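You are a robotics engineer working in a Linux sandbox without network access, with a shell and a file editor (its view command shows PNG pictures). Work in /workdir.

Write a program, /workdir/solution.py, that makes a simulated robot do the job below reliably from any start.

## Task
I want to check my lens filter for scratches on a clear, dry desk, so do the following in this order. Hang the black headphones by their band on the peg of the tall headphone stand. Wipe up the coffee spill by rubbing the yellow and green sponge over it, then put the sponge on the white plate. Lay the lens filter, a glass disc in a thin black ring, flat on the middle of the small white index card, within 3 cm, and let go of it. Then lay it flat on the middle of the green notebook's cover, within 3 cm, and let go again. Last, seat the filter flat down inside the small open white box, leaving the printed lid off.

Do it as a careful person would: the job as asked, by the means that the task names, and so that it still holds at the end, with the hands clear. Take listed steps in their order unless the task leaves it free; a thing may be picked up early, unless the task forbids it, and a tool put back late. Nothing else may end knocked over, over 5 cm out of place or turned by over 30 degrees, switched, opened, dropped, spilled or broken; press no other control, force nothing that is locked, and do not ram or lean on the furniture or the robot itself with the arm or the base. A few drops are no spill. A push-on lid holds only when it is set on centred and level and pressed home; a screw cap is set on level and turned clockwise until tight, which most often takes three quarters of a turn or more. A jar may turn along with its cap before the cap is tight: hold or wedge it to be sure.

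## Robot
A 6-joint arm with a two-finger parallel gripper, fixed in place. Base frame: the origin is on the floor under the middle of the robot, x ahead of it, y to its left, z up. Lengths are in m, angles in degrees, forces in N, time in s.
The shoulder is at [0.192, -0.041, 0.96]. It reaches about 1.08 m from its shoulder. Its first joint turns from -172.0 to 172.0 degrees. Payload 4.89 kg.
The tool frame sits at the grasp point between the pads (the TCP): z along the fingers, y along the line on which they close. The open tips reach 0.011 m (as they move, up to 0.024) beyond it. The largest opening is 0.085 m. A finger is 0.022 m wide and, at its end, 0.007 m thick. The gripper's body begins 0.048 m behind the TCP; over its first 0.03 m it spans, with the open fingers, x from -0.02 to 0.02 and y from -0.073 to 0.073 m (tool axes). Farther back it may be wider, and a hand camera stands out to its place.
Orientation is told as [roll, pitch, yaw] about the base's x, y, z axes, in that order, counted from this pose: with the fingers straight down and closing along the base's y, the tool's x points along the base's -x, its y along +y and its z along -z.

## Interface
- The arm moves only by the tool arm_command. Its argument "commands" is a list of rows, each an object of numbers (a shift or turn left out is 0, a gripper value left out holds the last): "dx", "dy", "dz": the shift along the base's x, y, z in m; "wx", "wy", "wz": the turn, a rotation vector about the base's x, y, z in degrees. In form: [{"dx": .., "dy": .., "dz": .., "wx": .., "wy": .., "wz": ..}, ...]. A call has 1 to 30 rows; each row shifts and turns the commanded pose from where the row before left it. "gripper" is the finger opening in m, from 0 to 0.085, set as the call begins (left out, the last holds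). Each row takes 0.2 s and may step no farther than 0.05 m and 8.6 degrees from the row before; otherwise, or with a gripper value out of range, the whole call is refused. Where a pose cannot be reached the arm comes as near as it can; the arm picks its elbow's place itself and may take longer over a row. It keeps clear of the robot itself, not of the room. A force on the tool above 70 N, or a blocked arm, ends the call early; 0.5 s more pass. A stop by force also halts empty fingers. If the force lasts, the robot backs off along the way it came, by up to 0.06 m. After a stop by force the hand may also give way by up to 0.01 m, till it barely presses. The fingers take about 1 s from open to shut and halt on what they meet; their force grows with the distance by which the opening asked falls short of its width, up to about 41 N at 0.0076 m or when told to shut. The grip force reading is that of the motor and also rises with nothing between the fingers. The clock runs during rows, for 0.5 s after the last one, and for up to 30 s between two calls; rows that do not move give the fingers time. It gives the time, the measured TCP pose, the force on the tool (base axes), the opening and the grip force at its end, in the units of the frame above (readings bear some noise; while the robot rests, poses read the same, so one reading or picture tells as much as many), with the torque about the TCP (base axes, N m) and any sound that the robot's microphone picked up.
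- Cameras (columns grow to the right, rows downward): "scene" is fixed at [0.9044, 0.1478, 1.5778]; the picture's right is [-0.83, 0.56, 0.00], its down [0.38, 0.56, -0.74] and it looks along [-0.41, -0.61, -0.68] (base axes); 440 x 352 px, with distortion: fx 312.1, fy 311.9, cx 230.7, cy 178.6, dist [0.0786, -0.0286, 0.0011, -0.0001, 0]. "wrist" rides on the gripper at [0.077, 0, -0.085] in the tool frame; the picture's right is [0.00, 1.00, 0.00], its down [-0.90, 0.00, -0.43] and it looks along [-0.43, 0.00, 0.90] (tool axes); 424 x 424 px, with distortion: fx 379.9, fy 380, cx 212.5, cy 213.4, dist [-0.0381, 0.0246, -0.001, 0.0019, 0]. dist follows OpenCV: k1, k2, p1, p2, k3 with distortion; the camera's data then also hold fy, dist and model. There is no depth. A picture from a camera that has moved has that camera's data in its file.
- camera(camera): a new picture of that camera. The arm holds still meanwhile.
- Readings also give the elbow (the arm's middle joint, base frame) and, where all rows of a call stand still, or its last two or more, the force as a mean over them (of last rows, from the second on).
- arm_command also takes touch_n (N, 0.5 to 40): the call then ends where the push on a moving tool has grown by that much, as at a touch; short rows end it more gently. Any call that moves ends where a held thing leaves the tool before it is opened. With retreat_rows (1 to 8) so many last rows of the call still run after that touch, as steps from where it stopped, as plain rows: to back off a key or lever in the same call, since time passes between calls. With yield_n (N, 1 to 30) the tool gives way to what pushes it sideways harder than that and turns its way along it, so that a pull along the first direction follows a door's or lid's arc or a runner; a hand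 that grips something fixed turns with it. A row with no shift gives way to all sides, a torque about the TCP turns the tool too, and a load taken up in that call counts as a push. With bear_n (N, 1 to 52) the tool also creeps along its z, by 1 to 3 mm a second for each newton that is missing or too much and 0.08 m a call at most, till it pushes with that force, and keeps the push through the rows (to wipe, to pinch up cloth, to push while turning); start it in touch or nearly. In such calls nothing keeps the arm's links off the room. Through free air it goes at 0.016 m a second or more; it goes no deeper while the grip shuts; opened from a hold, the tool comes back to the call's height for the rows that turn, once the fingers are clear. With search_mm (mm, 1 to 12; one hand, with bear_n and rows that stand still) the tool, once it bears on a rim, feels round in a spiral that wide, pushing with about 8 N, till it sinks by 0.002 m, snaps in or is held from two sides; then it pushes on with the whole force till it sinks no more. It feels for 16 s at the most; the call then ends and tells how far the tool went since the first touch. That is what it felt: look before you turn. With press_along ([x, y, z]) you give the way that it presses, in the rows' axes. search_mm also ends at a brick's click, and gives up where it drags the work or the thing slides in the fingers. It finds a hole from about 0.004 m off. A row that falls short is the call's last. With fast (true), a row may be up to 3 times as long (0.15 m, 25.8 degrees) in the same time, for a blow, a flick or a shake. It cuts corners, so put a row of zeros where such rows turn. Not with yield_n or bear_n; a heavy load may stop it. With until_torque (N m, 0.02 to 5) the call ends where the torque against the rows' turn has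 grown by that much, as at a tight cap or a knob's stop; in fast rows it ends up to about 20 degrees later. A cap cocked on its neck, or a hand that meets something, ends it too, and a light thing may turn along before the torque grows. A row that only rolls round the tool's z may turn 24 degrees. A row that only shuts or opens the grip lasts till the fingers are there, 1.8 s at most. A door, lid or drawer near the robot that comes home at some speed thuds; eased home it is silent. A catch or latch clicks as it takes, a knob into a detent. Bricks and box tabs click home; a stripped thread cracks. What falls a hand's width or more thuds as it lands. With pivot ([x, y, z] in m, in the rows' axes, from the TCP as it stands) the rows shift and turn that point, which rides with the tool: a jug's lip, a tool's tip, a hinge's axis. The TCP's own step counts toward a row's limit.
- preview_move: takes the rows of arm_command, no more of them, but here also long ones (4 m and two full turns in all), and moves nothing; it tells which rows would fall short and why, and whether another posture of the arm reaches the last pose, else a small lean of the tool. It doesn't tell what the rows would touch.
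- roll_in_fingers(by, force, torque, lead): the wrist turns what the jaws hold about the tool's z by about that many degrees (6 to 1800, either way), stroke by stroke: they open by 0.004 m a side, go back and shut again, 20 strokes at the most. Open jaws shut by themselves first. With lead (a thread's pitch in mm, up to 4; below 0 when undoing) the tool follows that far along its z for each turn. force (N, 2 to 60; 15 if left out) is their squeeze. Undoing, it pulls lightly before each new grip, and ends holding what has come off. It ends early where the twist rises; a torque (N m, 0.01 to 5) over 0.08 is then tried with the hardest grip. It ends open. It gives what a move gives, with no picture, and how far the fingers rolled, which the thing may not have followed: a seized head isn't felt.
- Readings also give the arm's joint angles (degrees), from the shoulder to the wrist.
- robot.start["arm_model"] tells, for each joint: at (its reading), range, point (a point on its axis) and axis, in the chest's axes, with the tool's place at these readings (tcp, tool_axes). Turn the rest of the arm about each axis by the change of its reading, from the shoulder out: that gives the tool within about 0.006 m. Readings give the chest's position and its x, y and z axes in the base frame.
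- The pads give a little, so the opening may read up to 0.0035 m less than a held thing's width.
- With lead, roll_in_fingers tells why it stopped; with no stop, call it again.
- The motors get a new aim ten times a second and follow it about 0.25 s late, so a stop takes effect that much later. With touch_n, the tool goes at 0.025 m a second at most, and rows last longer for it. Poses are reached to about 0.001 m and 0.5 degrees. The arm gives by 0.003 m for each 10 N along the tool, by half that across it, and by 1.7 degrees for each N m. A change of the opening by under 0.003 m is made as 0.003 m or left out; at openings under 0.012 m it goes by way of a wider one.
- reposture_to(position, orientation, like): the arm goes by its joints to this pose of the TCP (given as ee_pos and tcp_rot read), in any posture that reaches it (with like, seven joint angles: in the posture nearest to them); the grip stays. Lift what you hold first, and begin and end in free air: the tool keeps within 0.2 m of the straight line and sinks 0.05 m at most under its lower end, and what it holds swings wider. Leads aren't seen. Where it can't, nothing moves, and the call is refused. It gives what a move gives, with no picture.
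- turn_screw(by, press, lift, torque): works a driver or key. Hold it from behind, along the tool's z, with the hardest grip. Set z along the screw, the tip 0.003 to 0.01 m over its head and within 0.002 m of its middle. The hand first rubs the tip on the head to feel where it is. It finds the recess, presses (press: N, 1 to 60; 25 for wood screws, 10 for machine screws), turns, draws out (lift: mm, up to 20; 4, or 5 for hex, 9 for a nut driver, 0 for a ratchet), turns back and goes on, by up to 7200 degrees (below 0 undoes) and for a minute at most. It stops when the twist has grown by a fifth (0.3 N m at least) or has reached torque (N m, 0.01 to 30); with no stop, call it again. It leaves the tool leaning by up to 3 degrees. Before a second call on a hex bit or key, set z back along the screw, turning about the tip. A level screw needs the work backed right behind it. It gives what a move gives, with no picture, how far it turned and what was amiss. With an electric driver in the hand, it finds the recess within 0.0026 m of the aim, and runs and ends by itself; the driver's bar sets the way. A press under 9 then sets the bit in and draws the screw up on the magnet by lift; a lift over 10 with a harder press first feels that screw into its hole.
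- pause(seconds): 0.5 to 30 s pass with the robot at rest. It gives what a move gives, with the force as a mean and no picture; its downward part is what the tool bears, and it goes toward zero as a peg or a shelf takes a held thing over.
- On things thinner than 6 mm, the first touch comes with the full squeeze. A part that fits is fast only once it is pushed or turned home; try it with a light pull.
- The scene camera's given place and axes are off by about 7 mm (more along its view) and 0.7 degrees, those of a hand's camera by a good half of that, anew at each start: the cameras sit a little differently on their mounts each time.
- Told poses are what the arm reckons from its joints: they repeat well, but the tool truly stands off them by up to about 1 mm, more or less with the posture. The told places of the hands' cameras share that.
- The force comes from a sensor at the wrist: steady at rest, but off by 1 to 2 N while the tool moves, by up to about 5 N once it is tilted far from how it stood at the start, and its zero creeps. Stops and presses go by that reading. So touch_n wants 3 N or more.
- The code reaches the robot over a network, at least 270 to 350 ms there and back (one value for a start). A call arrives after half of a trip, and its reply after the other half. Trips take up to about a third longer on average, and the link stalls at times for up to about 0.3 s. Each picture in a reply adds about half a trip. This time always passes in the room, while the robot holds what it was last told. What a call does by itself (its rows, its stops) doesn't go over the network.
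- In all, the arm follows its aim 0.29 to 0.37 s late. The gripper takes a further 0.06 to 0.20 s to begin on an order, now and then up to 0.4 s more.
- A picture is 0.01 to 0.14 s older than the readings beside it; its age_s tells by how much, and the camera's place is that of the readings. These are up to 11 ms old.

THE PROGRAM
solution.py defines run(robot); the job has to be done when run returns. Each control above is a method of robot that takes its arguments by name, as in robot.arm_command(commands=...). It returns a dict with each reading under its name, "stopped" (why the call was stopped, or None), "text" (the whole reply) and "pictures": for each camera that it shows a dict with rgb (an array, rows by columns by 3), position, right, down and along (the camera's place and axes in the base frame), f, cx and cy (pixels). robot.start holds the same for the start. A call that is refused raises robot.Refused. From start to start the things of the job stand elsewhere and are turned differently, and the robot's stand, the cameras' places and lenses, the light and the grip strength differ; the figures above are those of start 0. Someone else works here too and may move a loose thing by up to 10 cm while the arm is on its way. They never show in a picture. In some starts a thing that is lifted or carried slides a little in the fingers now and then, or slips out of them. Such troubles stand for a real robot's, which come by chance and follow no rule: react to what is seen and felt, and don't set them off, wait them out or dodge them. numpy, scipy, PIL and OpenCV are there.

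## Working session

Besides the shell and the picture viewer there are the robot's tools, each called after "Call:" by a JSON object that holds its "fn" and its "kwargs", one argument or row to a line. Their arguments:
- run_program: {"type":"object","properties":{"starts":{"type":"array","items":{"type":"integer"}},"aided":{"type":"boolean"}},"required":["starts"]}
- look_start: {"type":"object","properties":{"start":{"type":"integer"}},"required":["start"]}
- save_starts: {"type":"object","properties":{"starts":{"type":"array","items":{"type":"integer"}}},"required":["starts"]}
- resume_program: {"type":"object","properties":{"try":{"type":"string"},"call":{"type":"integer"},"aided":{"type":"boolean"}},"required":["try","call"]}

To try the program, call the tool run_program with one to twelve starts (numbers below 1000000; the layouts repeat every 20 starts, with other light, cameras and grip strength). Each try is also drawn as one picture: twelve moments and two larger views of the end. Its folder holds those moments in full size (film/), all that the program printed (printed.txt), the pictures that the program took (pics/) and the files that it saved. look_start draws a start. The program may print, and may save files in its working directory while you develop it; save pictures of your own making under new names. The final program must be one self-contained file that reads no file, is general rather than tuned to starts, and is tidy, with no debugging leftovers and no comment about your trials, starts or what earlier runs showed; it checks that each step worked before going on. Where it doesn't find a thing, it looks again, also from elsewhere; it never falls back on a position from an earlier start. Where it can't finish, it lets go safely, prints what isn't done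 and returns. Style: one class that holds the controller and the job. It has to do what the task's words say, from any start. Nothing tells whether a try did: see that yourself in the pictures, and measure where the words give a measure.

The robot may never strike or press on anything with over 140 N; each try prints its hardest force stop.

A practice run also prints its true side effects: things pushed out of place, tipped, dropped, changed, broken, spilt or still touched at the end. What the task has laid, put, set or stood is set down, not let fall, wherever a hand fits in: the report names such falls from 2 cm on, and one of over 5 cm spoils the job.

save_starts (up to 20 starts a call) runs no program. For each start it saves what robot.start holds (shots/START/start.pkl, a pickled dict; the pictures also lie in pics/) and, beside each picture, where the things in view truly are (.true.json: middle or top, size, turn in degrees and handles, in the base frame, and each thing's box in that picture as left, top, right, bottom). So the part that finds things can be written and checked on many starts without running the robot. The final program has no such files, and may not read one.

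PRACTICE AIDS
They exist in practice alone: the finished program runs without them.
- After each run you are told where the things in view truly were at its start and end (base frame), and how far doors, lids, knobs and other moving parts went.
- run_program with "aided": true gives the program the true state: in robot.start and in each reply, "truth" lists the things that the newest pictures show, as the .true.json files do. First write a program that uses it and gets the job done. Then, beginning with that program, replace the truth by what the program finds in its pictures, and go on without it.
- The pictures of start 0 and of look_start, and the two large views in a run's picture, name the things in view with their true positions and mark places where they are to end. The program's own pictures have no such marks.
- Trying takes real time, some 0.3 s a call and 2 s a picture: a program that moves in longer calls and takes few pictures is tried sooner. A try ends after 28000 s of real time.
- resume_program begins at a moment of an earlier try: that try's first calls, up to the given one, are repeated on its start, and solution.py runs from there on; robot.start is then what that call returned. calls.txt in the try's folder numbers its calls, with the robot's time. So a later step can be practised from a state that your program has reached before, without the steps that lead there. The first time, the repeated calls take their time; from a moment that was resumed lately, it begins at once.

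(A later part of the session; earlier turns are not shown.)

Call:
{"fn": "run_program", "kwargs": {
  "starts": [0,1,2,3,7,8,9,10,14,15,16,18],
  "aided": true
}}

```text
start 0: the program ran to its end; ended at 152 s after 63 calls; force stops 0; side effects: sponge was laid on the spill, not wiped over it; picture: runs/013_start0/film.png
truly, at the start (base frame, m): headphones middle [0.219, -0.965, 0.802], turned -135.0 degrees; headphone stand top [0.704, -0.648, 1.036], turned -135.0 degrees; sponge middle [0.743, -0.219, 0.776]; side plate middle [0.842, -0.459, 0.77], turned -135.0 degrees; lens filter middle [0.163, -0.714, 0.763], turned -135.0 degrees; index card middle [0.424, -0.735, 0.761], turned -135.0 degrees; notebook middle [0.46, -0.53, 0.766], turned -135.0 degrees; lens box top [0.276, -0.629, 0.764], turned -135.0 degrees
truly, at the end (base frame, m): headphones middle [0.688, -0.63, 0.94], turned -139.0 degrees; headphone stand top [0.704, -0.648, 1.036], turned -135.0 degrees; sponge middle [0.743, -0.219, 0.776]; side plate middle [0.842, -0.459, 0.77], turned -135.0 degrees; lens filter middle [0.163, -0.714, 0.763], turned -135.0 degrees; index card middle [0.424, -0.735, 0.761], turned -135.0 degrees; notebook middle [0.46, -0.53, 0.766], turned -135.0 degrees; lens box top [0.276, -0.629, 0.764], turned -135.0 degrees; filter box middle [0.276, -0.629, 0.775], turned -135.0 degrees; headphone lead middle [0.389, -0.886, 0.795]; escape key middle [0.069, -0.87, 0.795], slid to -0.0 (shut 0.0, open 0.004); backtick key middle [0.049, -0.857, 0.792], slid to -0.0 (shut 0.0, open 0.004); curved monitor middle [0.33, -1.13, 1.077], turned to -0.0 degrees (shut -8.0, open 14.0); tab key middle [0.031, -0.85, 0.79], slid to -0.0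 (shut 0.0, open 0.004)
truly, parts that move: space key slides from 0 (shut) to 4 (open) mm: -0 at the start, -0 to -0 on the way, -0 at the end; curved monitor turns from -8 (shut) to 14 (open) degrees: -0 at the start, -0 to -0 on the way, -0 at the end; monitor swivel turns from -15 (shut) to 15 (open) degrees: 0 at the start, 0 to 0 on the way, 0 at the end; escape key slides from 0 (shut) to 4 (open) mm: -0 at the start, -0 to -0 on the way, -0 at the end; function one key slides from 0 (shut) to 4 (open) mm: -0 at the start, -0 to -0 on the way, -0 at the end; function two key slides from 0 (shut) to 4 (open) mm: -0 at the start, -0 to -0 on the way, -0 at the end; backtick key slides from 0 (shut) to 4 (open) mm: -0 at the start, -0 to -0 on the way, -0 at the end; function three key slides from 0 (shut) to 4 (open) mm: -0 at the start, -0 to -0 on the way, -0 at the end
hung 144.2

start 1: the program ran to its end; ended at 125 s after 50 calls; force stops 0; side effects: sponge was laid on the spill, not wiped over it; picture: runs/013_start1/film.png
truly, at the start (base frame, m): headphones middle [0.29, -0.824, 0.802], turned -135.0 degrees; headphone stand top [0.775, -0.506, 1.036], turned -135.0 degrees; sponge middle [0.793, -0.045, 0.776]; side plate middle [0.854, -0.313, 0.77], turned -37.0 degrees; lens filter middle [0.31, -0.599, 0.763], turned -82.0 degrees; index card middle [0.495, -0.594, 0.761], turned -135.0 degrees; notebook middle [0.505, -0.336, 0.766], turned -62.0 degrees; lens box top [0.414, -0.523, 0.764], turned 132.0 degrees
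truly, at the end (base frame, m): headphones middle [0.758, -0.487, 0.939], turned -139.0 degrees; headphone stand top [0.775, -0.506, 1.036], turned -135.0 degrees; sponge middle [0.793, -0.045, 0.776]; side plate middle [0.854, -0.313, 0.77], turned -37.0 degrees; lens filter middle [0.31, -0.599, 0.763], turned -82.0 degrees; index card middle [0.495, -0.594, 0.761], turned -135.0 degrees; notebook middle [0.505, -0.336, 0.766], turned -62.0 degrees; lens box top [0.414, -0.523, 0.764], turned 132.0 degrees; filter box middle [0.414, -0.523, 0.775], turned 132.0 degrees; headphone lead middle [0.46, -0.746, 0.792]; curved monitor middle [0.4, -0.989, 1.077], turned to -0.0 degrees (shut -8.0, open 14.0); escape key middle [0.14, -0.728, 0.795], slid to -0.0 (shut 0.0, open 0.004); backtick key middle [0.12, -0.715, 0.792], slid to -0.0 (shut 0.0, open 0.004)
truly, parts that move: microphone turns from -90 (shut) to 90 (open) degrees: -0 at the start, -0 to -0 on the way, -0 at the end; tab key slides from 0 (shut) to 4 (open) mm: -0 at the start, -0 to -0 on the way, -0 at the end; caps lock key slides from 0 (shut) to 4 (open) mm: -0 at the start, -0 to -0 on the way, -0 at the end; backspace key slides from 0 (shut) to 4 (open) mm: -0 at the start, -0 to -0 on the way, -0 at the end; shift key slides from 0 (shut) to 4 (open) mm: -0 at the start, -0 to -0 on the way, -0 at the end; space key slides from 0 (shut) to 4 (open) mm: -0 at the start, -0 to -0 on the way, -0 at the end; function five key slides from 0 (shut) to 4 (open) mm: -0 at the start, -0 to -0 on the way, -0 at the end; function six key slides from 0 (shut) to 4 (open) mm: -0 at the start, -0 to -0 on the way, -0 at the end
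hung 116.8

start 2: the program ran to its end; ended at 129 s after 49 calls; force stops 0; side effects: sponge was laid on the spill, not wiped over it; picture: runs/013_start2/film.png
truly, at the start (base frame, m): headphones middle [0.113, -0.859, 0.802], turned -135.0 degrees; headphone stand top [0.598, -0.542, 1.036], turned -135.0 degrees; sponge middle [0.574, -0.137, 0.776]; side plate middle [0.672, -0.317, 0.77], turned -47.0 degrees; lens filter middle [0.017, -0.642, 0.763], turned 127.0 degrees; index card middle [0.276, -0.59, 0.761], turned 100.0 degrees; notebook middle [0.395, -0.391, 0.766], turned 72.0 degrees; lens box top [0.151, -0.472, 0.764], turned -158.0 degrees; filter box middle [0.151, -0.472, 0.775], turned -158.0 degrees
truly, at the end (base frame, m): headphones middle [0.585, -0.528, 0.94], turned -140.0 degrees; headphone stand top [0.598, -0.542, 1.036], turned -135.0 degrees; sponge middle [0.574, -0.137, 0.776]; side plate middle [0.672, -0.317, 0.77], turned -47.0 degrees; lens filter middle [0.017, -0.642, 0.763], turned 127.0 degrees; index card middle [0.276, -0.59, 0.761], turned 100.0 degrees; notebook middle [0.395, -0.391, 0.766], turned 72.0 degrees; lens box top [0.151, -0.472, 0.764], turned -158.0 degrees; filter box middle [0.151, -0.472, 0.775], turned -158.0 degrees; escape key middle [-0.037, -0.763, 0.795], slid to -0.0 (shut 0.0, open 0.004); backtick key middle [-0.057, -0.751, 0.792], slid to -0.0 (shut 0.0, open 0.004); headphone lead middle [0.285, -0.779, 0.793]; tab key middle [-0.076, -0.744, 0.79], slid to -0.0 (shut 0.0, open 0.004); function one key middle [-0.05, -0.783, 0.795], slid to -0.0 (shut 0.0, open 0.004); one key middle [-0.068, -0.767, 0.792], slid to -0.0 (shut 0.0, open 0.004);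 caps lock key middle [-0.093, -0.736, 0.788], slid to -0.0 (shut 0.0, open 0.004)
truly, parts that move: shift key slides from 0 (shut) to 4 (open) mm: -0 at the start, -0 to -0 on the way, -0 at the end; space key slides from 0 (shut) to 4 (open) mm: -0 at the start, -0 to -0 on the way, -0 at the end; curved monitor turns from -8 (shut) to 14 (open) degrees: -0 at the start, -0 to -0 on the way, -0 at the end; function five key slides from 0 (shut) to 4 (open) mm: -0 at the start, -0 to -0 on the way, -0 at the end; function four key slides from 0 (shut) to 4 (open) mm: -0 at the start, -0 to -0 on the way, -0 at the end; function six key slides from 0 (shut) to 4 (open) mm: -0 at the start, -0 to -0 on the way, -0 at the end; function three key slides from 0 (shut) to 4 (open) mm: -0 at the start, -0 to -0 on the way, -0 at the end; function seven key slides from 0 (shut) to 4 (open) mm: -0 at the start, -0 to -0 on the way, -0 at the end
hung 119.7

start 3: the program ran to its end; ended at 149 s after 62 calls; force stops 0; side effects: sponge was laid on the spill, not wiped over it; picture: runs/013_start3/film.png
truly, at the start (base frame, m): headphones middle [0.113, -0.93, 0.802], turned -135.0 degrees; headphone stand top [0.598, -0.612, 1.036], turned -135.0 degrees; sponge middle [0.709, -0.138, 0.776]; side plate middle [0.709, -0.438, 0.77], turned 145.0 degrees; lens filter middle [0.084, -0.684, 0.763], turned 118.0 degrees; index card middle [0.318, -0.7, 0.761], turned -135.0 degrees; notebook middle [0.384, -0.517, 0.766], turned 138.0 degrees; lens box top [0.224, -0.636, 0.764], turned -123.0 degrees
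truly, at the end (base frame, m): headphones middle [0.585, -0.598, 0.939], turned -138.0 degrees; lens filter middle [0.084, -0.684, 0.763], turned 118.0 degrees; index card middle [0.318, -0.7, 0.761], turned -135.0 degrees; notebook middle [0.384, -0.517, 0.766], turned 138.0 degrees; lens box top [0.224, -0.636, 0.764], turned -123.0 degrees; filter box middle [0.224, -0.636, 0.775], turned -123.0 degrees; headphone lead middle [0.282, -0.849, 0.798]; escape key middle [-0.037, -0.834, 0.795], slid to -0.0 (shut 0.0, open 0.004); curved monitor middle [0.224, -1.095, 1.077], turned to -0.0 degrees (shut -8.0, open 14.0); backtick key middle [-0.057, -0.821, 0.792], slid to -0.0 (shut 0.0, open 0.004); function one key middle [-0.05, -0.854, 0.795], slid to -0.0 (shut 0.0, open 0.004); tab key middle [-0.075, -0.815, 0.79], slid to -0.0 (shut 0.0, open 0.004)
truly, parts that move: escape key slides from 0 (shut) to 4 (open) mm: -0 at the start, -0 to -0 on the way, -0 at the end; function one key slides from 0 (shut) to 4 (open) mm: -0 at the start, -0 to -0 on the way, -0 at the end; function two key slides from 0 (shut) to 4 (open) mm: -0 at the start, -0 to -0 on the way, -0 at the end; function three key slides from 0 (shut) to 4 (open) mm: -0 at the start, -0 to -0 on the way, -0 at the end; backtick key slides from 0 (shut) to 4 (open) mm: -0 at the start, -0 to -0 on the way, -0 at the end; one key slides from 0 (shut) to 4 (open) mm: -0 at the start, -0 to -0 on the way, -0 at the end; two key slides from 0 (shut) to 4 (open) mm: -0 at the start, -0 to -0 on the way, -0 at the end; function four key slides from 0 (shut) to 4 (open) mm: -0 at the start, -0 to -0 on the way, -0 at the end
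hung 142.2

start 7: the program ran to its end; ended at 122 s after 49 calls; force stops 0; side effects: lens box was pushed out of place; sponge was laid on the spill, not wiped over it; picture: runs/013_start7/film.png
truly, at the start (base frame, m): headphones middle [0.184, -0.859, 0.802], turned -135.0 degrees; headphone stand top [0.669, -0.542, 1.036], turned -135.0 degrees; sponge middle [0.639, -0.054, 0.776]; side plate middle [0.782, -0.383, 0.77], turned 130.0 degrees; lens filter middle [0.155, -0.602, 0.763], turned -43.0 degrees; index card middle [0.369, -0.642, 0.761], turned 119.0 degrees; notebook middle [0.504, -0.45, 0.766], turned -61.0 degrees; lens box top [0.291, -0.495, 0.764], turned -51.0 degrees; filter box middle [0.291, -0.495, 0.775], turned -51.0 degrees; headphone stand middle [0.672, -0.544, 0.901], turned -135.0 degrees
truly, at the end (base frame, m): headphones middle [0.654, -0.527, 0.94], turned -137.0 degrees; sponge middle [0.639, -0.054, 0.776]; side plate middle [0.782, -0.383, 0.77], turned 130.0 degrees; lens filter middle [0.155, -0.602, 0.763], turned -43.0 degrees; index card middle [0.369, -0.642, 0.761], turned 119.0 degrees; notebook middle [0.504, -0.45, 0.766], turned -61.0 degrees; lens box top [0.237, -0.449, 0.764], turned -56.0 degrees; filter box middle [0.237, -0.449, 0.775], turned -56.0 degrees; headphone lead middle [0.351, -0.782, 0.794]; escape key middle [0.034, -0.763, 0.795], slid to -0.0 (shut 0.0, open 0.004); backtick key middle [0.014, -0.751, 0.792], slid to -0.0 (shut 0.0, open 0.004); curved monitor middle [0.294, -1.024, 1.077], turned to -0.0 degrees (shut -8.0, open 14.0); tab key middle [-0.005, -0.744, 0.79], slid to -0.0 (shut 0.0, open 0.004); one key middle [0.003, -0.767, 0.792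], slid to -0.0 (shut 0.0, open 0.004)
truly, parts that move: two key slides from 0 (shut) to 4 (open) mm: -0 at the start, -0 to -0 on the way, -0 at the end; one key slides from 0 (shut) to 4 (open) mm: -0 at the start, -0 to -0 on the way, -0 at the end; q key slides from 0 (shut) to 4 (open) mm: -0 at the start, -0 to -0 on the way, -0 at the end; tab key slides from 0 (shut) to 4 (open) mm: -0 at the start, -0 to -0 on the way, -0 at the end; caps lock key slides from 0 (shut) to 4 (open) mm: -0 at the start, -0 to -0 on the way, -0 at the end; function five key slides from 0 (shut) to 4 (open) mm: -0 at the start, -0 to -0 on the way, -0 at the end; function four key slides from 0 (shut) to 4 (open) mm: -0 at the start, -0 to -0 on the way, -0 at the end; function six key slides from 0 (shut) to 4 (open) mm: -0 at the start, -0 to -0 on the way, -0 at the end
hung 114.3

start 8: the program ran to its end; ended at 129 s after 50 calls; force stops 0; side effects: sponge was laid on the spill, not wiped over it; picture: runs/013_start8/film.png
truly, at the start (base frame, m): headphones middle [0.255, -0.789, 0.802], turned -135.0 degrees; headphone stand top [0.74, -0.471, 1.036], turned -135.0 degrees; sponge middle [0.904, -0.006, 0.776]; side plate middle [0.881, -0.319, 0.77], turned 47.0 degrees; lens filter middle [0.166, -0.548, 0.763], turned -165.0 degrees; index card middle [0.369, -0.59, 0.761], turned 136.0 degrees; notebook middle [0.516, -0.377, 0.766], turned 58.0 degrees; lens box top [0.293, -0.39, 0.764], turned 40.0 degrees; filter box middle [0.293, -0.39, 0.775], turned 40.0 degrees
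truly, at the end (base frame, m): headphones middle [0.726, -0.456, 0.94], turned -139.0 degrees; headphone stand top [0.74, -0.471, 1.036], turned -135.0 degrees; sponge middle [0.904, -0.006, 0.776]; side plate middle [0.881, -0.319, 0.77], turned 47.0 degrees; lens filter middle [0.166, -0.548, 0.763], turned -165.0 degrees; index card middle [0.37, -0.589, 0.761], turned 136.0 degrees; notebook middle [0.516, -0.377, 0.766], turned 58.0 degrees; lens box top [0.279, -0.386, 0.764], turned 43.0 degrees; escape key middle [0.104, -0.693, 0.795], slid to -0.0 (shut 0.0, open 0.004); backtick key middle [0.084, -0.68, 0.792], slid to -0.0 (shut 0.0, open 0.004); filter box middle [0.279, -0.386, 0.775], turned 43.0 degrees; tab key middle [0.066, -0.673, 0.79], slid to -0.0 (shut 0.0, open 0.004); function one key middle [0.091, -0.713, 0.795], slid to -0.0 (shut 0.0, open 0.004); one key middle [0.074, -0.696, 0.792], slid to -0.0 (shut 0.0, open 0.004); caps lock key middle [0.049, -0.665, 0.788], slid to -0.0 (shut 0.0, open 0.004); function two key middle [0.081, -0.729, 0.795], slid to -0.0 (shut 0.0, open 0.004)
truly, parts that move: function five key slides from 0 (shut) to 4 (open) mm: -0 at the start, -0 to -0 on the way, -0 at the end; function four key slides from 0 (shut) to 4 (open) mm: -0 at the start, -0 to -0 on the way, -0 at the end; function six key slides from 0 (shut) to 4 (open) mm: -0 at the start, -0 to -0 on the way, -0 at the end; function three key slides from 0 (shut) to 4 (open) mm: -0 at the start, -0 to -0 on the way, -0 at the end; function seven key slides from 0 (shut) to 4 (open) mm: -0 at the start, -0 to -0 on the way, -0 at the end; curved monitor turns from -8 (shut) to 14 (open) degrees: -0 at the start, -0 to -0 on the way, -0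 at the end; function two key slides from 0 (shut) to 4 (open) mm: -0 at the start, -0 to -0 on the way, -0 at the end; function one key slides from 0 (shut) to 4 (open) mm: -0 at the start, -0 to -0 on the way, -0 at the end
hung 120.8

start 9: the program ran to its end; ended at 122 s after 49 calls; force stops 0; side effects: sponge was laid on the spill, not wiped over it; picture: runs/013_start9/film.png
truly, at the start (base frame, m): headphones middle [0.286, -0.779, 0.803], turned 131.0 degrees; headphone stand top [0.669, -0.542, 1.036], turned -135.0 degrees; sponge middle [0.651, -0.097, 0.776]; side plate middle [0.77, -0.341, 0.77], turned 133.0 degrees; lens filter middle [0.138, -0.581, 0.763], turned -63.0 degrees; index card middle [0.389, -0.629, 0.761], turned -135.0 degrees; notebook middle [0.506, -0.399, 0.766], turned 59.0 degrees; lens box top [0.209, -0.496, 0.764], turned 148.0 degrees
truly, at the end (base frame, m): headphones middle [0.649, -0.522, 0.94], turned -137.0 degrees; headphone stand top [0.669, -0.542, 1.036], turned -135.0 degrees; sponge middle [0.651, -0.097, 0.776]; side plate middle [0.77, -0.341, 0.77], turned 133.0 degrees; lens filter middle [0.138, -0.581, 0.763], turned -63.0 degrees; index card middle [0.389, -0.629, 0.761], turned -135.0 degrees; notebook middle [0.506, -0.399, 0.766], turned 59.0 degrees; lens box top [0.209, -0.496, 0.764], turned 148.0 degrees; filter box middle [0.209, -0.496, 0.775], turned 148.0 degrees
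truly, parts that move: microphone turns from -90 (shut) to 90 (open) degrees: -0 at the start, -0 to -0 on the way, -0 at the end; caps lock key slides from 0 (shut) to 4 (open) mm: -0 at the start, -0 to -0 on the way, -0 at the end; shift key slides from 0 (shut) to 4 (open) mm: -0 at the start, -0 to -0 on the way, -0 at the end; curved monitor turns from -8 (shut) to 14 (open) degrees: -0 at the start, -0 to -0 on the way, -0 at the end; space key slides from 0 (shut) to 4 (open) mm: -0 at the start, -0 to -0 on the way, -0 at the end; outer monitor arm turns from -120 (shut) to 45 (open) degrees: 0 at the start, 0 to 0 on the way, 0 at the end
hung 113.6

start 10: the program ran to its end; ended at 127 s after 49 calls; force stops 0; side effects: sponge was laid on the spill, not wiped over it; picture: runs/013_start10/film.png
truly, at the start (base frame, m): headphones middle [0.149, -0.753, 0.802], turned -135.0 degrees; headphone stand top [0.634, -0.435, 1.036], turned -135.0 degrees; sponge middle [0.688, 0.062, 0.776]; side plate middle [0.717, -0.212, 0.77], turned 142.0 degrees; lens filter middle [0.069, -0.486, 0.763], turned -66.0 degrees; index card middle [0.292, -0.534, 0.761], turned -167.0 degrees; notebook middle [0.408, -0.282, 0.766], turned -164.0 degrees; lens box top [0.192, -0.383, 0.764], turned 101.0 degrees
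truly, at the end (base frame, m): headphones middle [0.618, -0.418, 0.94], turned -138.0 degrees; headphone stand top [0.634, -0.435, 1.036], turned -135.0 degrees; sponge middle [0.688, 0.062, 0.776]; side plate middle [0.717, -0.212, 0.77], turned 142.0 degrees; lens filter middle [0.069, -0.486, 0.763], turned -66.0 degrees; index card middle [0.292, -0.534, 0.761], turned -167.0 degrees; notebook middle [0.408, -0.282, 0.766], turned -164.0 degrees; lens box top [0.192, -0.383, 0.764], turned 101.0 degrees; filter box middle [0.192, -0.383, 0.775], turned 101.0 degrees; escape key middle [-0.002, -0.657, 0.795], slid to -0.0 (shut 0.0, open 0.004); backtick key middle [-0.022, -0.644, 0.792], slid to -0.0 (shut 0.0, open 0.004); tab key middle [-0.04, -0.638, 0.79], slid to -0.0 (shut 0.0, open 0.004); headphone lead middle [0.318, -0.675, 0.792]; function one key middle [-0.015, -0.677, 0.795], slid to -0.0 (shut 0.0, open 0.004); one key middle [-0.032, -0.66, 0.792], slid to -0.0 (shut 0.0, open 0.004); caps lock key middle [-0.057, -0.63, 0.788], slid to -0.0 (shut 0.0, open 0.004)
truly, parts that move: microphone turns from -90 (shut) to 90 (open) degrees: -0 at the start, -0 to -0 on the way, -0 at the end; backtick key slides from 0 (shut) to 4 (open) mm: -0 at the start, -0 to -0 on the way, -0 at the end; escape key slides from 0 (shut) to 4 (open) mm: -0 at the start, -0 to -0 on the way, -0 at the end; tab key slides from 0 (shut) to 4 (open) mm: -0 at the start, -0 to -0 on the way, -0 at the end; caps lock key slides from 0 (shut) to 4 (open) mm: -0 at the start, -0 to -0 on the way, -0 at the end; control key slides from 0 (shut) to 4 (open) mm: -0 at the start, -0 to -0 on the way, -0 at the end; one key slides from 0 (shut) to 4 (open) mm: -0 at the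 start, -0 to -0 on the way, -0 at the end; curved monitor turns from -8 (shut) to 14 (open) degrees: -0 at the start, -0 to -0 on the way, -0 at the end
hung 118.3

start 14: the program ran to its end; ended at 151 s after 62 calls; force stops 0; side effects: sponge was laid on the spill, not wiped over it; picture: runs/013_start14/film.png
truly, at the start (base frame, m): headphones middle [0.078, -0.895, 0.802], turned -135.0 degrees; headphone stand top [0.563, -0.577, 1.036], turned -135.0 degrees; sponge middle [0.601, -0.148, 0.776]; side plate middle [0.7, -0.389, 0.77], turned -135.0 degrees; lens filter middle [0.021, -0.643, 0.763], turned -135.0 degrees; index card middle [0.283, -0.665, 0.761], turned -135.0 degrees; notebook middle [0.318, -0.46, 0.766], turned -135.0 degrees; lens box top [0.134, -0.559, 0.764], turned -135.0 degrees
truly, at the end (base frame, m): headphones middle [0.546, -0.56, 0.94], turned -138.0 degrees; sponge middle [0.601, -0.148, 0.776]; side plate middle [0.7, -0.389, 0.77], turned -135.0 degrees; lens filter middle [0.021, -0.643, 0.763], turned -135.0 degrees; index card middle [0.283, -0.665, 0.761], turned -135.0 degrees; notebook middle [0.318, -0.46, 0.766], turned -135.0 degrees; lens box top [0.134, -0.559, 0.764], turned -135.0 degrees; filter box middle [0.134, -0.559, 0.775], turned -135.0 degrees; headphone lead middle [0.245, -0.819, 0.791]; escape key middle [-0.072, -0.799, 0.795], slid to -0.0 (shut 0.0, open 0.004); backtick key middle [-0.092, -0.786, 0.792], slid to -0.0 (shut 0.0, open 0.004); curved monitor middle [0.188, -1.059, 1.077], turned to -0.0 degrees (shut -8.0, open 14.0); function one key middle [-0.085, -0.819, 0.795], slid to -0.0 (shut 0.0, open 0.004); tab key middle [-0.111, -0.78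, 0.79], slid to -0.0 (shut 0.0, open 0.004); one key middle [-0.103, -0.802, 0.792], slid to -0.0 (shut 0.0, open 0.004)
truly, parts that move: curved monitor turns from -8 (shut) to 14 (open) degrees: -0 at the start, -0 to -0 on the way, -0 at the end; escape key slides from 0 (shut) to 4 (open) mm: -0 at the start, -0 to -0 on the way, -0 at the end; function one key slides from 0 (shut) to 4 (open) mm: -0 at the start, -0 to -0 on the way, -0 at the end; function two key slides from 0 (shut) to 4 (open) mm: -0 at the start, -0 to -0 on the way, -0 at the end; function three key slides from 0 (shut) to 4 (open) mm: -0 at the start, -0 to -0 on the way, -0 at the end; backtick key slides from 0 (shut) to 4 (open) mm: -0 at the start, -0 to -0 on the way, -0 at the end; one key slides from 0 (shut) to 4 (open) mm: -0 at the start, -0 to -0 on the way, -0 at the end; tab key slides from 0 (shut) to 4 (open) mm: -0 at the start, -0 to -0 on the way, -0 at the end
hung 143.8

start 15: the program ran to its end; ended at 188 s after 75 calls; force stops 0; side effects: sponge was laid on the spill, not wiped over it; picture: runs/013_start15/film.png
truly, at the start (base frame, m): headphones middle [0.637, -0.578, 0.802], turned -90.0 degrees; headphone stand top [0.756, -0.01, 1.036], turned -90.0 degrees; sponge middle [0.439, 0.451, 0.776]; side plate middle [0.682, 0.192, 0.77], turned -96.0 degrees; lens filter middle [0.365, -0.529, 0.763], turned 92.0 degrees; index card middle [0.601, -0.304, 0.761], turned 79.0 degrees; notebook middle [0.572, -0.074, 0.766], turned 172.0 degrees; lens box top [0.476, -0.272, 0.764], turned 177.0 degrees; filter box middle [0.476, -0.272, 0.775], turned 177.0 degrees; curved monitor middle [0.832, -0.616, 1.077], turned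 to -0.0 degrees (shut -8.0, open 14.0)
truly, at the end (base frame, m): headphones middle [0.73, -0.009, 0.94], turned -104.0 degrees; headphone stand top [0.756, -0.01, 1.036], turned -90.0 degrees; sponge middle [0.439, 0.451, 0.776]; side plate middle [0.682, 0.192, 0.77], turned -96.0 degrees; lens filter middle [0.365, -0.529, 0.763], turned 92.0 degrees; index card middle [0.601, -0.304, 0.761], turned 79.0 degrees; notebook middle [0.572, -0.074, 0.766], turned 172.0 degrees; lens box top [0.476, -0.272, 0.764], turned 177.0 degrees; filter box middle [0.476, -0.272, 0.775], turned 177.0 degrees; headphone lead middle [0.688, -0.402, 0.795]; escape key middle [0.463, -0.616, 0.795], slid to -0.0 (shut 0.0, open 0.004); curved monitor middle [0.832, -0.616, 1.077], turned to -0.0 degrees (shut -8.0, open 14.0); backtick key middle [0.44, -0.621, 0.792], slid to -0.0 (shut 0.0, open 0.004); function one key middle [0.468, -0.64, 0.795], slid to -0.0 (shut 0.0, open 0.004); tab key middle [0.423, -0.63, 0.79], slid to -0.0 (shut 0.0, open 0.004); one key middle [0.444, -0.64, 0.792], slid to -0.0 (shut 0.0, open 0.004)
truly, parts that move: curved monitor turns from -8 (shut) to 14 (open) degrees: -0 at the start, -0 to -0 on the way, -0 at the end; monitor swivel turns from -15 (shut) to 15 (open) degrees: 0 at the start, 0 to 0 on the way, 0 at the end; shift key slides from 0 (shut) to 4 (open) mm: -0 at the start, -0 to -0 on the way, -0 at the end; outer monitor arm turns from -120 (shut) to 45 (open) degrees: 0 at the start, 0 to 0 on the way, 0 at the end; escape key slides from 0 (shut) to 4 (open) mm: -0 at the start, -0 to -0 on the way, -0 at the end; function one key slides from 0 (shut) to 4 (open) mm: -0 at the start, -0 to -0 on the way, -0 at the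 end; function two key slides from 0 (shut) to 4 (open) mm: -0 at the start, -0 to -0 on the way, -0 at the end; function three key slides from 0 (shut) to 4 (open) mm: -0 at the start, -0 to -0 on the way, -0 at the end
hung 180.3

start 16: the program ran to its end; ended at 124 s after 49 calls; force stops 0; side effects: sponge was laid on the spill, not wiped over it; picture: runs/013_start16/film.png
truly, at the start (base frame, m): headphones middle [0.184, -0.789, 0.802], turned -135.0 degrees; headphone stand top [0.669, -0.471, 1.036], turned -135.0 degrees; sponge middle [0.788, -0.061, 0.776]; side plate middle [0.759, -0.295, 0.77], turned 129.0 degrees; lens filter middle [0.069, -0.594, 0.765], turned 22.0 degrees; index card middle [0.324, -0.543, 0.761], turned -103.0 degrees; notebook middle [0.404, -0.319, 0.766], turned -129.0 degrees; lens box top [0.207, -0.46, 0.764], turned -152.0 degrees
truly, at the end (base frame, m): headphones middle [0.649, -0.45, 0.94], turned -148.0 degrees; headphone stand top [0.669, -0.471, 1.036], turned -135.0 degrees; sponge middle [0.788, -0.061, 0.776]; side plate middle [0.759, -0.295, 0.77], turned 129.0 degrees; lens filter middle [0.069, -0.594, 0.763], turned 22.0 degrees; index card middle [0.324, -0.543, 0.761], turned -103.0 degrees; notebook middle [0.404, -0.319, 0.766], turned -129.0 degrees; lens box top [0.207, -0.46, 0.764], turned -152.0 degrees; filter box middle [0.207, -0.46, 0.775], turned -152.0 degrees; headphone lead middle [0.35, -0.705, 0.791]; escape key middle [0.033, -0.693, 0.795], slid to -0.0 (shut 0.0, open 0.004); curved monitor middle [0.294, -0.953, 1.077], turned to -0.0 degrees (shut -8.0, open 14.0); backtick key middle [0.014, -0.68, 0.792], slid to -0.0 (shut 0.0, open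 0.004); function one key middle [0.02, -0.713, 0.795], slid to -0.0 (shut 0.0, open 0.004); tab key middle [-0.005, -0.674, 0.79], slid to -0.0 (shut 0.0, open 0.004); one key middle [0.003, -0.696, 0.792], slid to -0.0 (shut 0.0, open 0.004)
truly, parts that move: microphone turns from -90 (shut) to 90 (open) degrees: -0 at the start, -0 to -0 on the way, -0 at the end; curved monitor turns from -8 (shut) to 14 (open) degrees: -0 at the start, -0 to -0 on the way, -0 at the end; monitor swivel turns from -15 (shut) to 15 (open) degrees: 0 at the start, 0 to 0 on the way, 0 at the end; shift key slides from 0 (shut) to 4 (open) mm: -0 at the start, -0 to -0 on the way, -0 at the end; escape key slides from 0 (shut) to 4 (open) mm: -0 at the start, -0 to -0 on the way, -0 at the end; backtick key slides from 0 (shut) to 4 (open) mm: -0 at the start, -0 to -0 on the way, -0 at the end; function one key slides from 0 (shut) to 4 (open) mm: -0 at the start, -0 to -0 on the way, -0 at the end; tab key slides from 0 (shut) to 4 (open) mm: -0 at the start, -0 to -0 on the way, -0 at the end
hung 115.4

start 18: the program ran to its end; ended at 157 s after 63 calls; force stops 0; side effects: sponge was laid on the spill, not wiped over it; picture: runs/013_start18/film.png
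truly, at the start (base frame, m): headphones middle [0.184, -1.001, 0.802], turned -135.0 degrees; headphone stand top [0.669, -0.683, 1.036], turned -135.0 degrees; sponge middle [0.714, -0.183, 0.776]; side plate middle [0.784, -0.532, 0.77], turned 134.0 degrees; lens filter middle [0.118, -0.784, 0.765], turned -42.0 degrees; index card middle [0.345, -0.789, 0.761], turned 146.0 degrees; notebook middle [0.444, -0.561, 0.766], turned 78.0 degrees; lens box top [0.272, -0.672, 0.764], turned -111.0 degrees
truly, at the end (base frame, m): headphones middle [0.647, -0.662, 0.94], turned -121.0 degrees; headphone stand top [0.669, -0.683, 1.036], turned -135.0 degrees; sponge middle [0.714, -0.183, 0.776]; side plate middle [0.784, -0.532, 0.77], turned 134.0 degrees; lens filter middle [0.118, -0.783, 0.763], turned -41.0 degrees; index card middle [0.345, -0.789, 0.761], turned 146.0 degrees; notebook middle [0.444, -0.561, 0.766], turned 78.0 degrees; lens box top [0.272, -0.672, 0.764], turned -111.0 degrees; filter box middle [0.272, -0.672, 0.775], turned -111.0 degrees; escape key middle [0.034, -0.905, 0.795], slid to -0.0 (shut 0.0, open 0.004); headphone lead middle [0.366, -0.926, 0.795]; backtick key middle [0.014, -0.892, 0.792], slid to -0.0 (shut 0.0, open 0.004); function one key middle [0.021, -0.925, 0.795], slid to -0.0 (shut 0.0, open 0.004); curved monitor middle [0.294, -1.166, 1.077], turned to -0.0 degrees (shut -8.0, open 14.0); tab key middle [-0.005, -0.886, 0.79], slid to -0.0 (shut 0.0, open 0.004); one key middle [0.003, -0.908, 0.792], slid to -0.0 (shut 0.0, open 0.004)
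truly, parts that move: caps lock key slides from 0 (shut) to 4 (open) mm: -0 at the start, -0 to -0 on the way, -0 at the end; shift key slides from 0 (shut) to 4 (open) mm: -0 at the start, -0 to -0 on the way, -0 at the end; space key slides from 0 (shut) to 4 (open) mm: -0 at the start, -0 to -0 on the way, -0 at the end; curved monitor turns from -8 (shut) to 14 (open) degrees: -0 at the start, -0 to -0 on the way, -0 at the end; escape key slides from 0 (shut) to 4 (open) mm: -0 at the start, -0 to -0 on the way, -0 at the end; function one key slides from 0 (shut) to 4 (open) mm: -0 at the start, -0 to -0 on the way, -0 at the end; function two key slides from 0 (shut) to 4 (open) mm: -0 at the start, -0 to -0 on the way, -0 at the end; backtick key slides from 0 (shut) to 4 (open) mm: -0 at the start, -0 to -0 on the way, -0 at the end
hung 148.1
```

```bash
cd /workdir; python t_show.py -p 0:-2 1:-2 2:-2 3:-2 7:-2 8:-2 9:-2 10:-2 14:-2 15:-2 16:-2 18:-2; grep -v "search\b" runs/013_start7/log.txt | sed -n 27,55p | cut -c1-170; ls runs/013_start7/film
```

```text
70.0 travel<line_up<hang_headphones<run 27 {'gripper': 0.085} p [ 0.1006 -0.9209  0.8959] F [0.8, -0.3, 0.9] gap 0.0851 0.1 q [-97  67  21  94  83 131]  
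PIC 13 line_up<hang_headphones<run<<module><_run_code
  notice headphones 0.0014 [ 0.1801 -0.8808  0.7604] -97
72.7 grip<take<hang_headphones<run<<module> 4 {'gripper': 0.044} p [ 0.1005 -0.9208  0.8958] F [0.3, 0.1, 0.9] gap 0.044 0.1 q [-97  67  21  95  83 131]  
73.8 take<hang_headphones<run<<module> 1  p [ 0.1041 -0.9237  0.8656] F [1.1, -0.3, 0.9] gap 0.044 0.0 q [-97  69  22  97  84 131]  
77.5 take<hang_headphones<run<<module> 8 {'touch_n': 7} p [ 0.1111 -0.931   0.796 ] F [0.0, -0.2, 0.8] gap 0.0435 0.0 q [-96  73  24 103  83 131]  
80.0 grip<close_on<take<hang_headphones<run 4 {'gripper': 0.0} p [ 0.1112 -0.9309  0.7963] F [0.4, -0.1, 0.4] gap 0.0147 43.5 q [-96  73  24 103  83 131]  
82.3 take<hang_headphones<run 7  p [ 0.1109 -0.932   0.8564] F [0.5, -0.2, -3.0] gap 0.0147 44.2 q [-96  72  17  95  83 131]  
PIC 14 hang_headphones<run<<module><_run_code<_run_module_as_main
  fit check_hold 0.94 0.15 shift [3.3 3.5 2.4] turn [-0.2 -0.1 -0.9]
94.5 face_peg<hang_headphones<run<<module> 49  p [ 0.5235 -0.4868  1.1578] F [-1.5, -0.8, -1.7] gap 0.0147 43.9 q [-68  29 114 247  60 139]  
100.3 face_peg<hang_headphones<run<<module> 13 {'touch_n': 6} p [ 0.5478 -0.5127  1.0396] F [-0.7, -0.9, -0.9] gap 0.0147 43.8 q [-67  47 107 258  61 139]  
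PIC 15 face_peg<hang_headphones<run<<module><_run_code
  fit check_hold 0.98 0.15 shift [-0.4 -1.1 -1.5] turn [-1.1  0.5  1.3]
PIC 16 face_peg<hang_headphones<run<<module><_run_code
  fit face_peg 0.91 1.0 shift [-0.1  1.2  0. ] turn [0. 0. 0.]
102.4 put_on_peg<hang_headphones<run<<module> 1  p [ 0.5475 -0.5117  1.0385] F [-0.6, -0.4, -1.4] gap 0.0147 43.6 q [-67  47 107 259  60 140]  
106.9 put_on_peg<hang_headphones<run<<module> 10 {'touch_n': 5} p [ 0.6127 -0.5751  1.0382] F [-0.9, 0.0, -1.8] gap 0.0147 44.2 q [-63  54  90 248  64 139]  
109.5 lower<put_on_peg<hang_headphones 12 {'touch_n': 3.0} p [ 0.6123 -0.575   1.0135] F [-0.9, -0.9, -1.3] gap 0.0147 43.6 q [-63  56  89 250  64 139] STOP stopped in ro
111.8 grip<let_go<put_on_peg<hang_headphones<run 4 {'gripper': 0.044} p [ 0.6124 -0.575   1.0135] F [-0.9, -0.8, 1.0] gap 0.044 0.1 q [-63  56  89 250  64 139]  
114.3 withdraw<put_on_peg<hang_headphones 8  p [ 0.5273 -0.5085  0.9947] F [-0.1, -1.3, 1.4] gap 0.044 0.2 q [-69  52 108 265  58 141]  
PIC 17 hang_on_peg<hang_headphones<run<<module><_run_code
  fit hang_on_peg 0.81 0.56 shift [-0.  -8.3 -0.1] turn [ 2.3 -3.6  3.4]
118.9 travel<look_at<run 16  p [ 0.4131 -0.6019  1.1261] F [0.6, -0.5, 1.0] gap 0.044 0.1 q [-77  15  82 115  70 133]  
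PIC 18 look_at<run<<module><_run_code
121.3 travel<look_at<run 5  p [ 0.2331 -0.5974  1.1328] F [1.0, -0.1, 0.1] gap 0.044 0.1 q [-93   5  91 112  72 131]  
PIC 19 look_at<run<<module><_run_code
00_0s.png
01_5s.png
02_16s.png
03_25s.png
04_46s.png
05_70s.png
06_78s.png
07_90s.png
08_100s.png
09_107s.png
10_121s.png
11_122s.png
```

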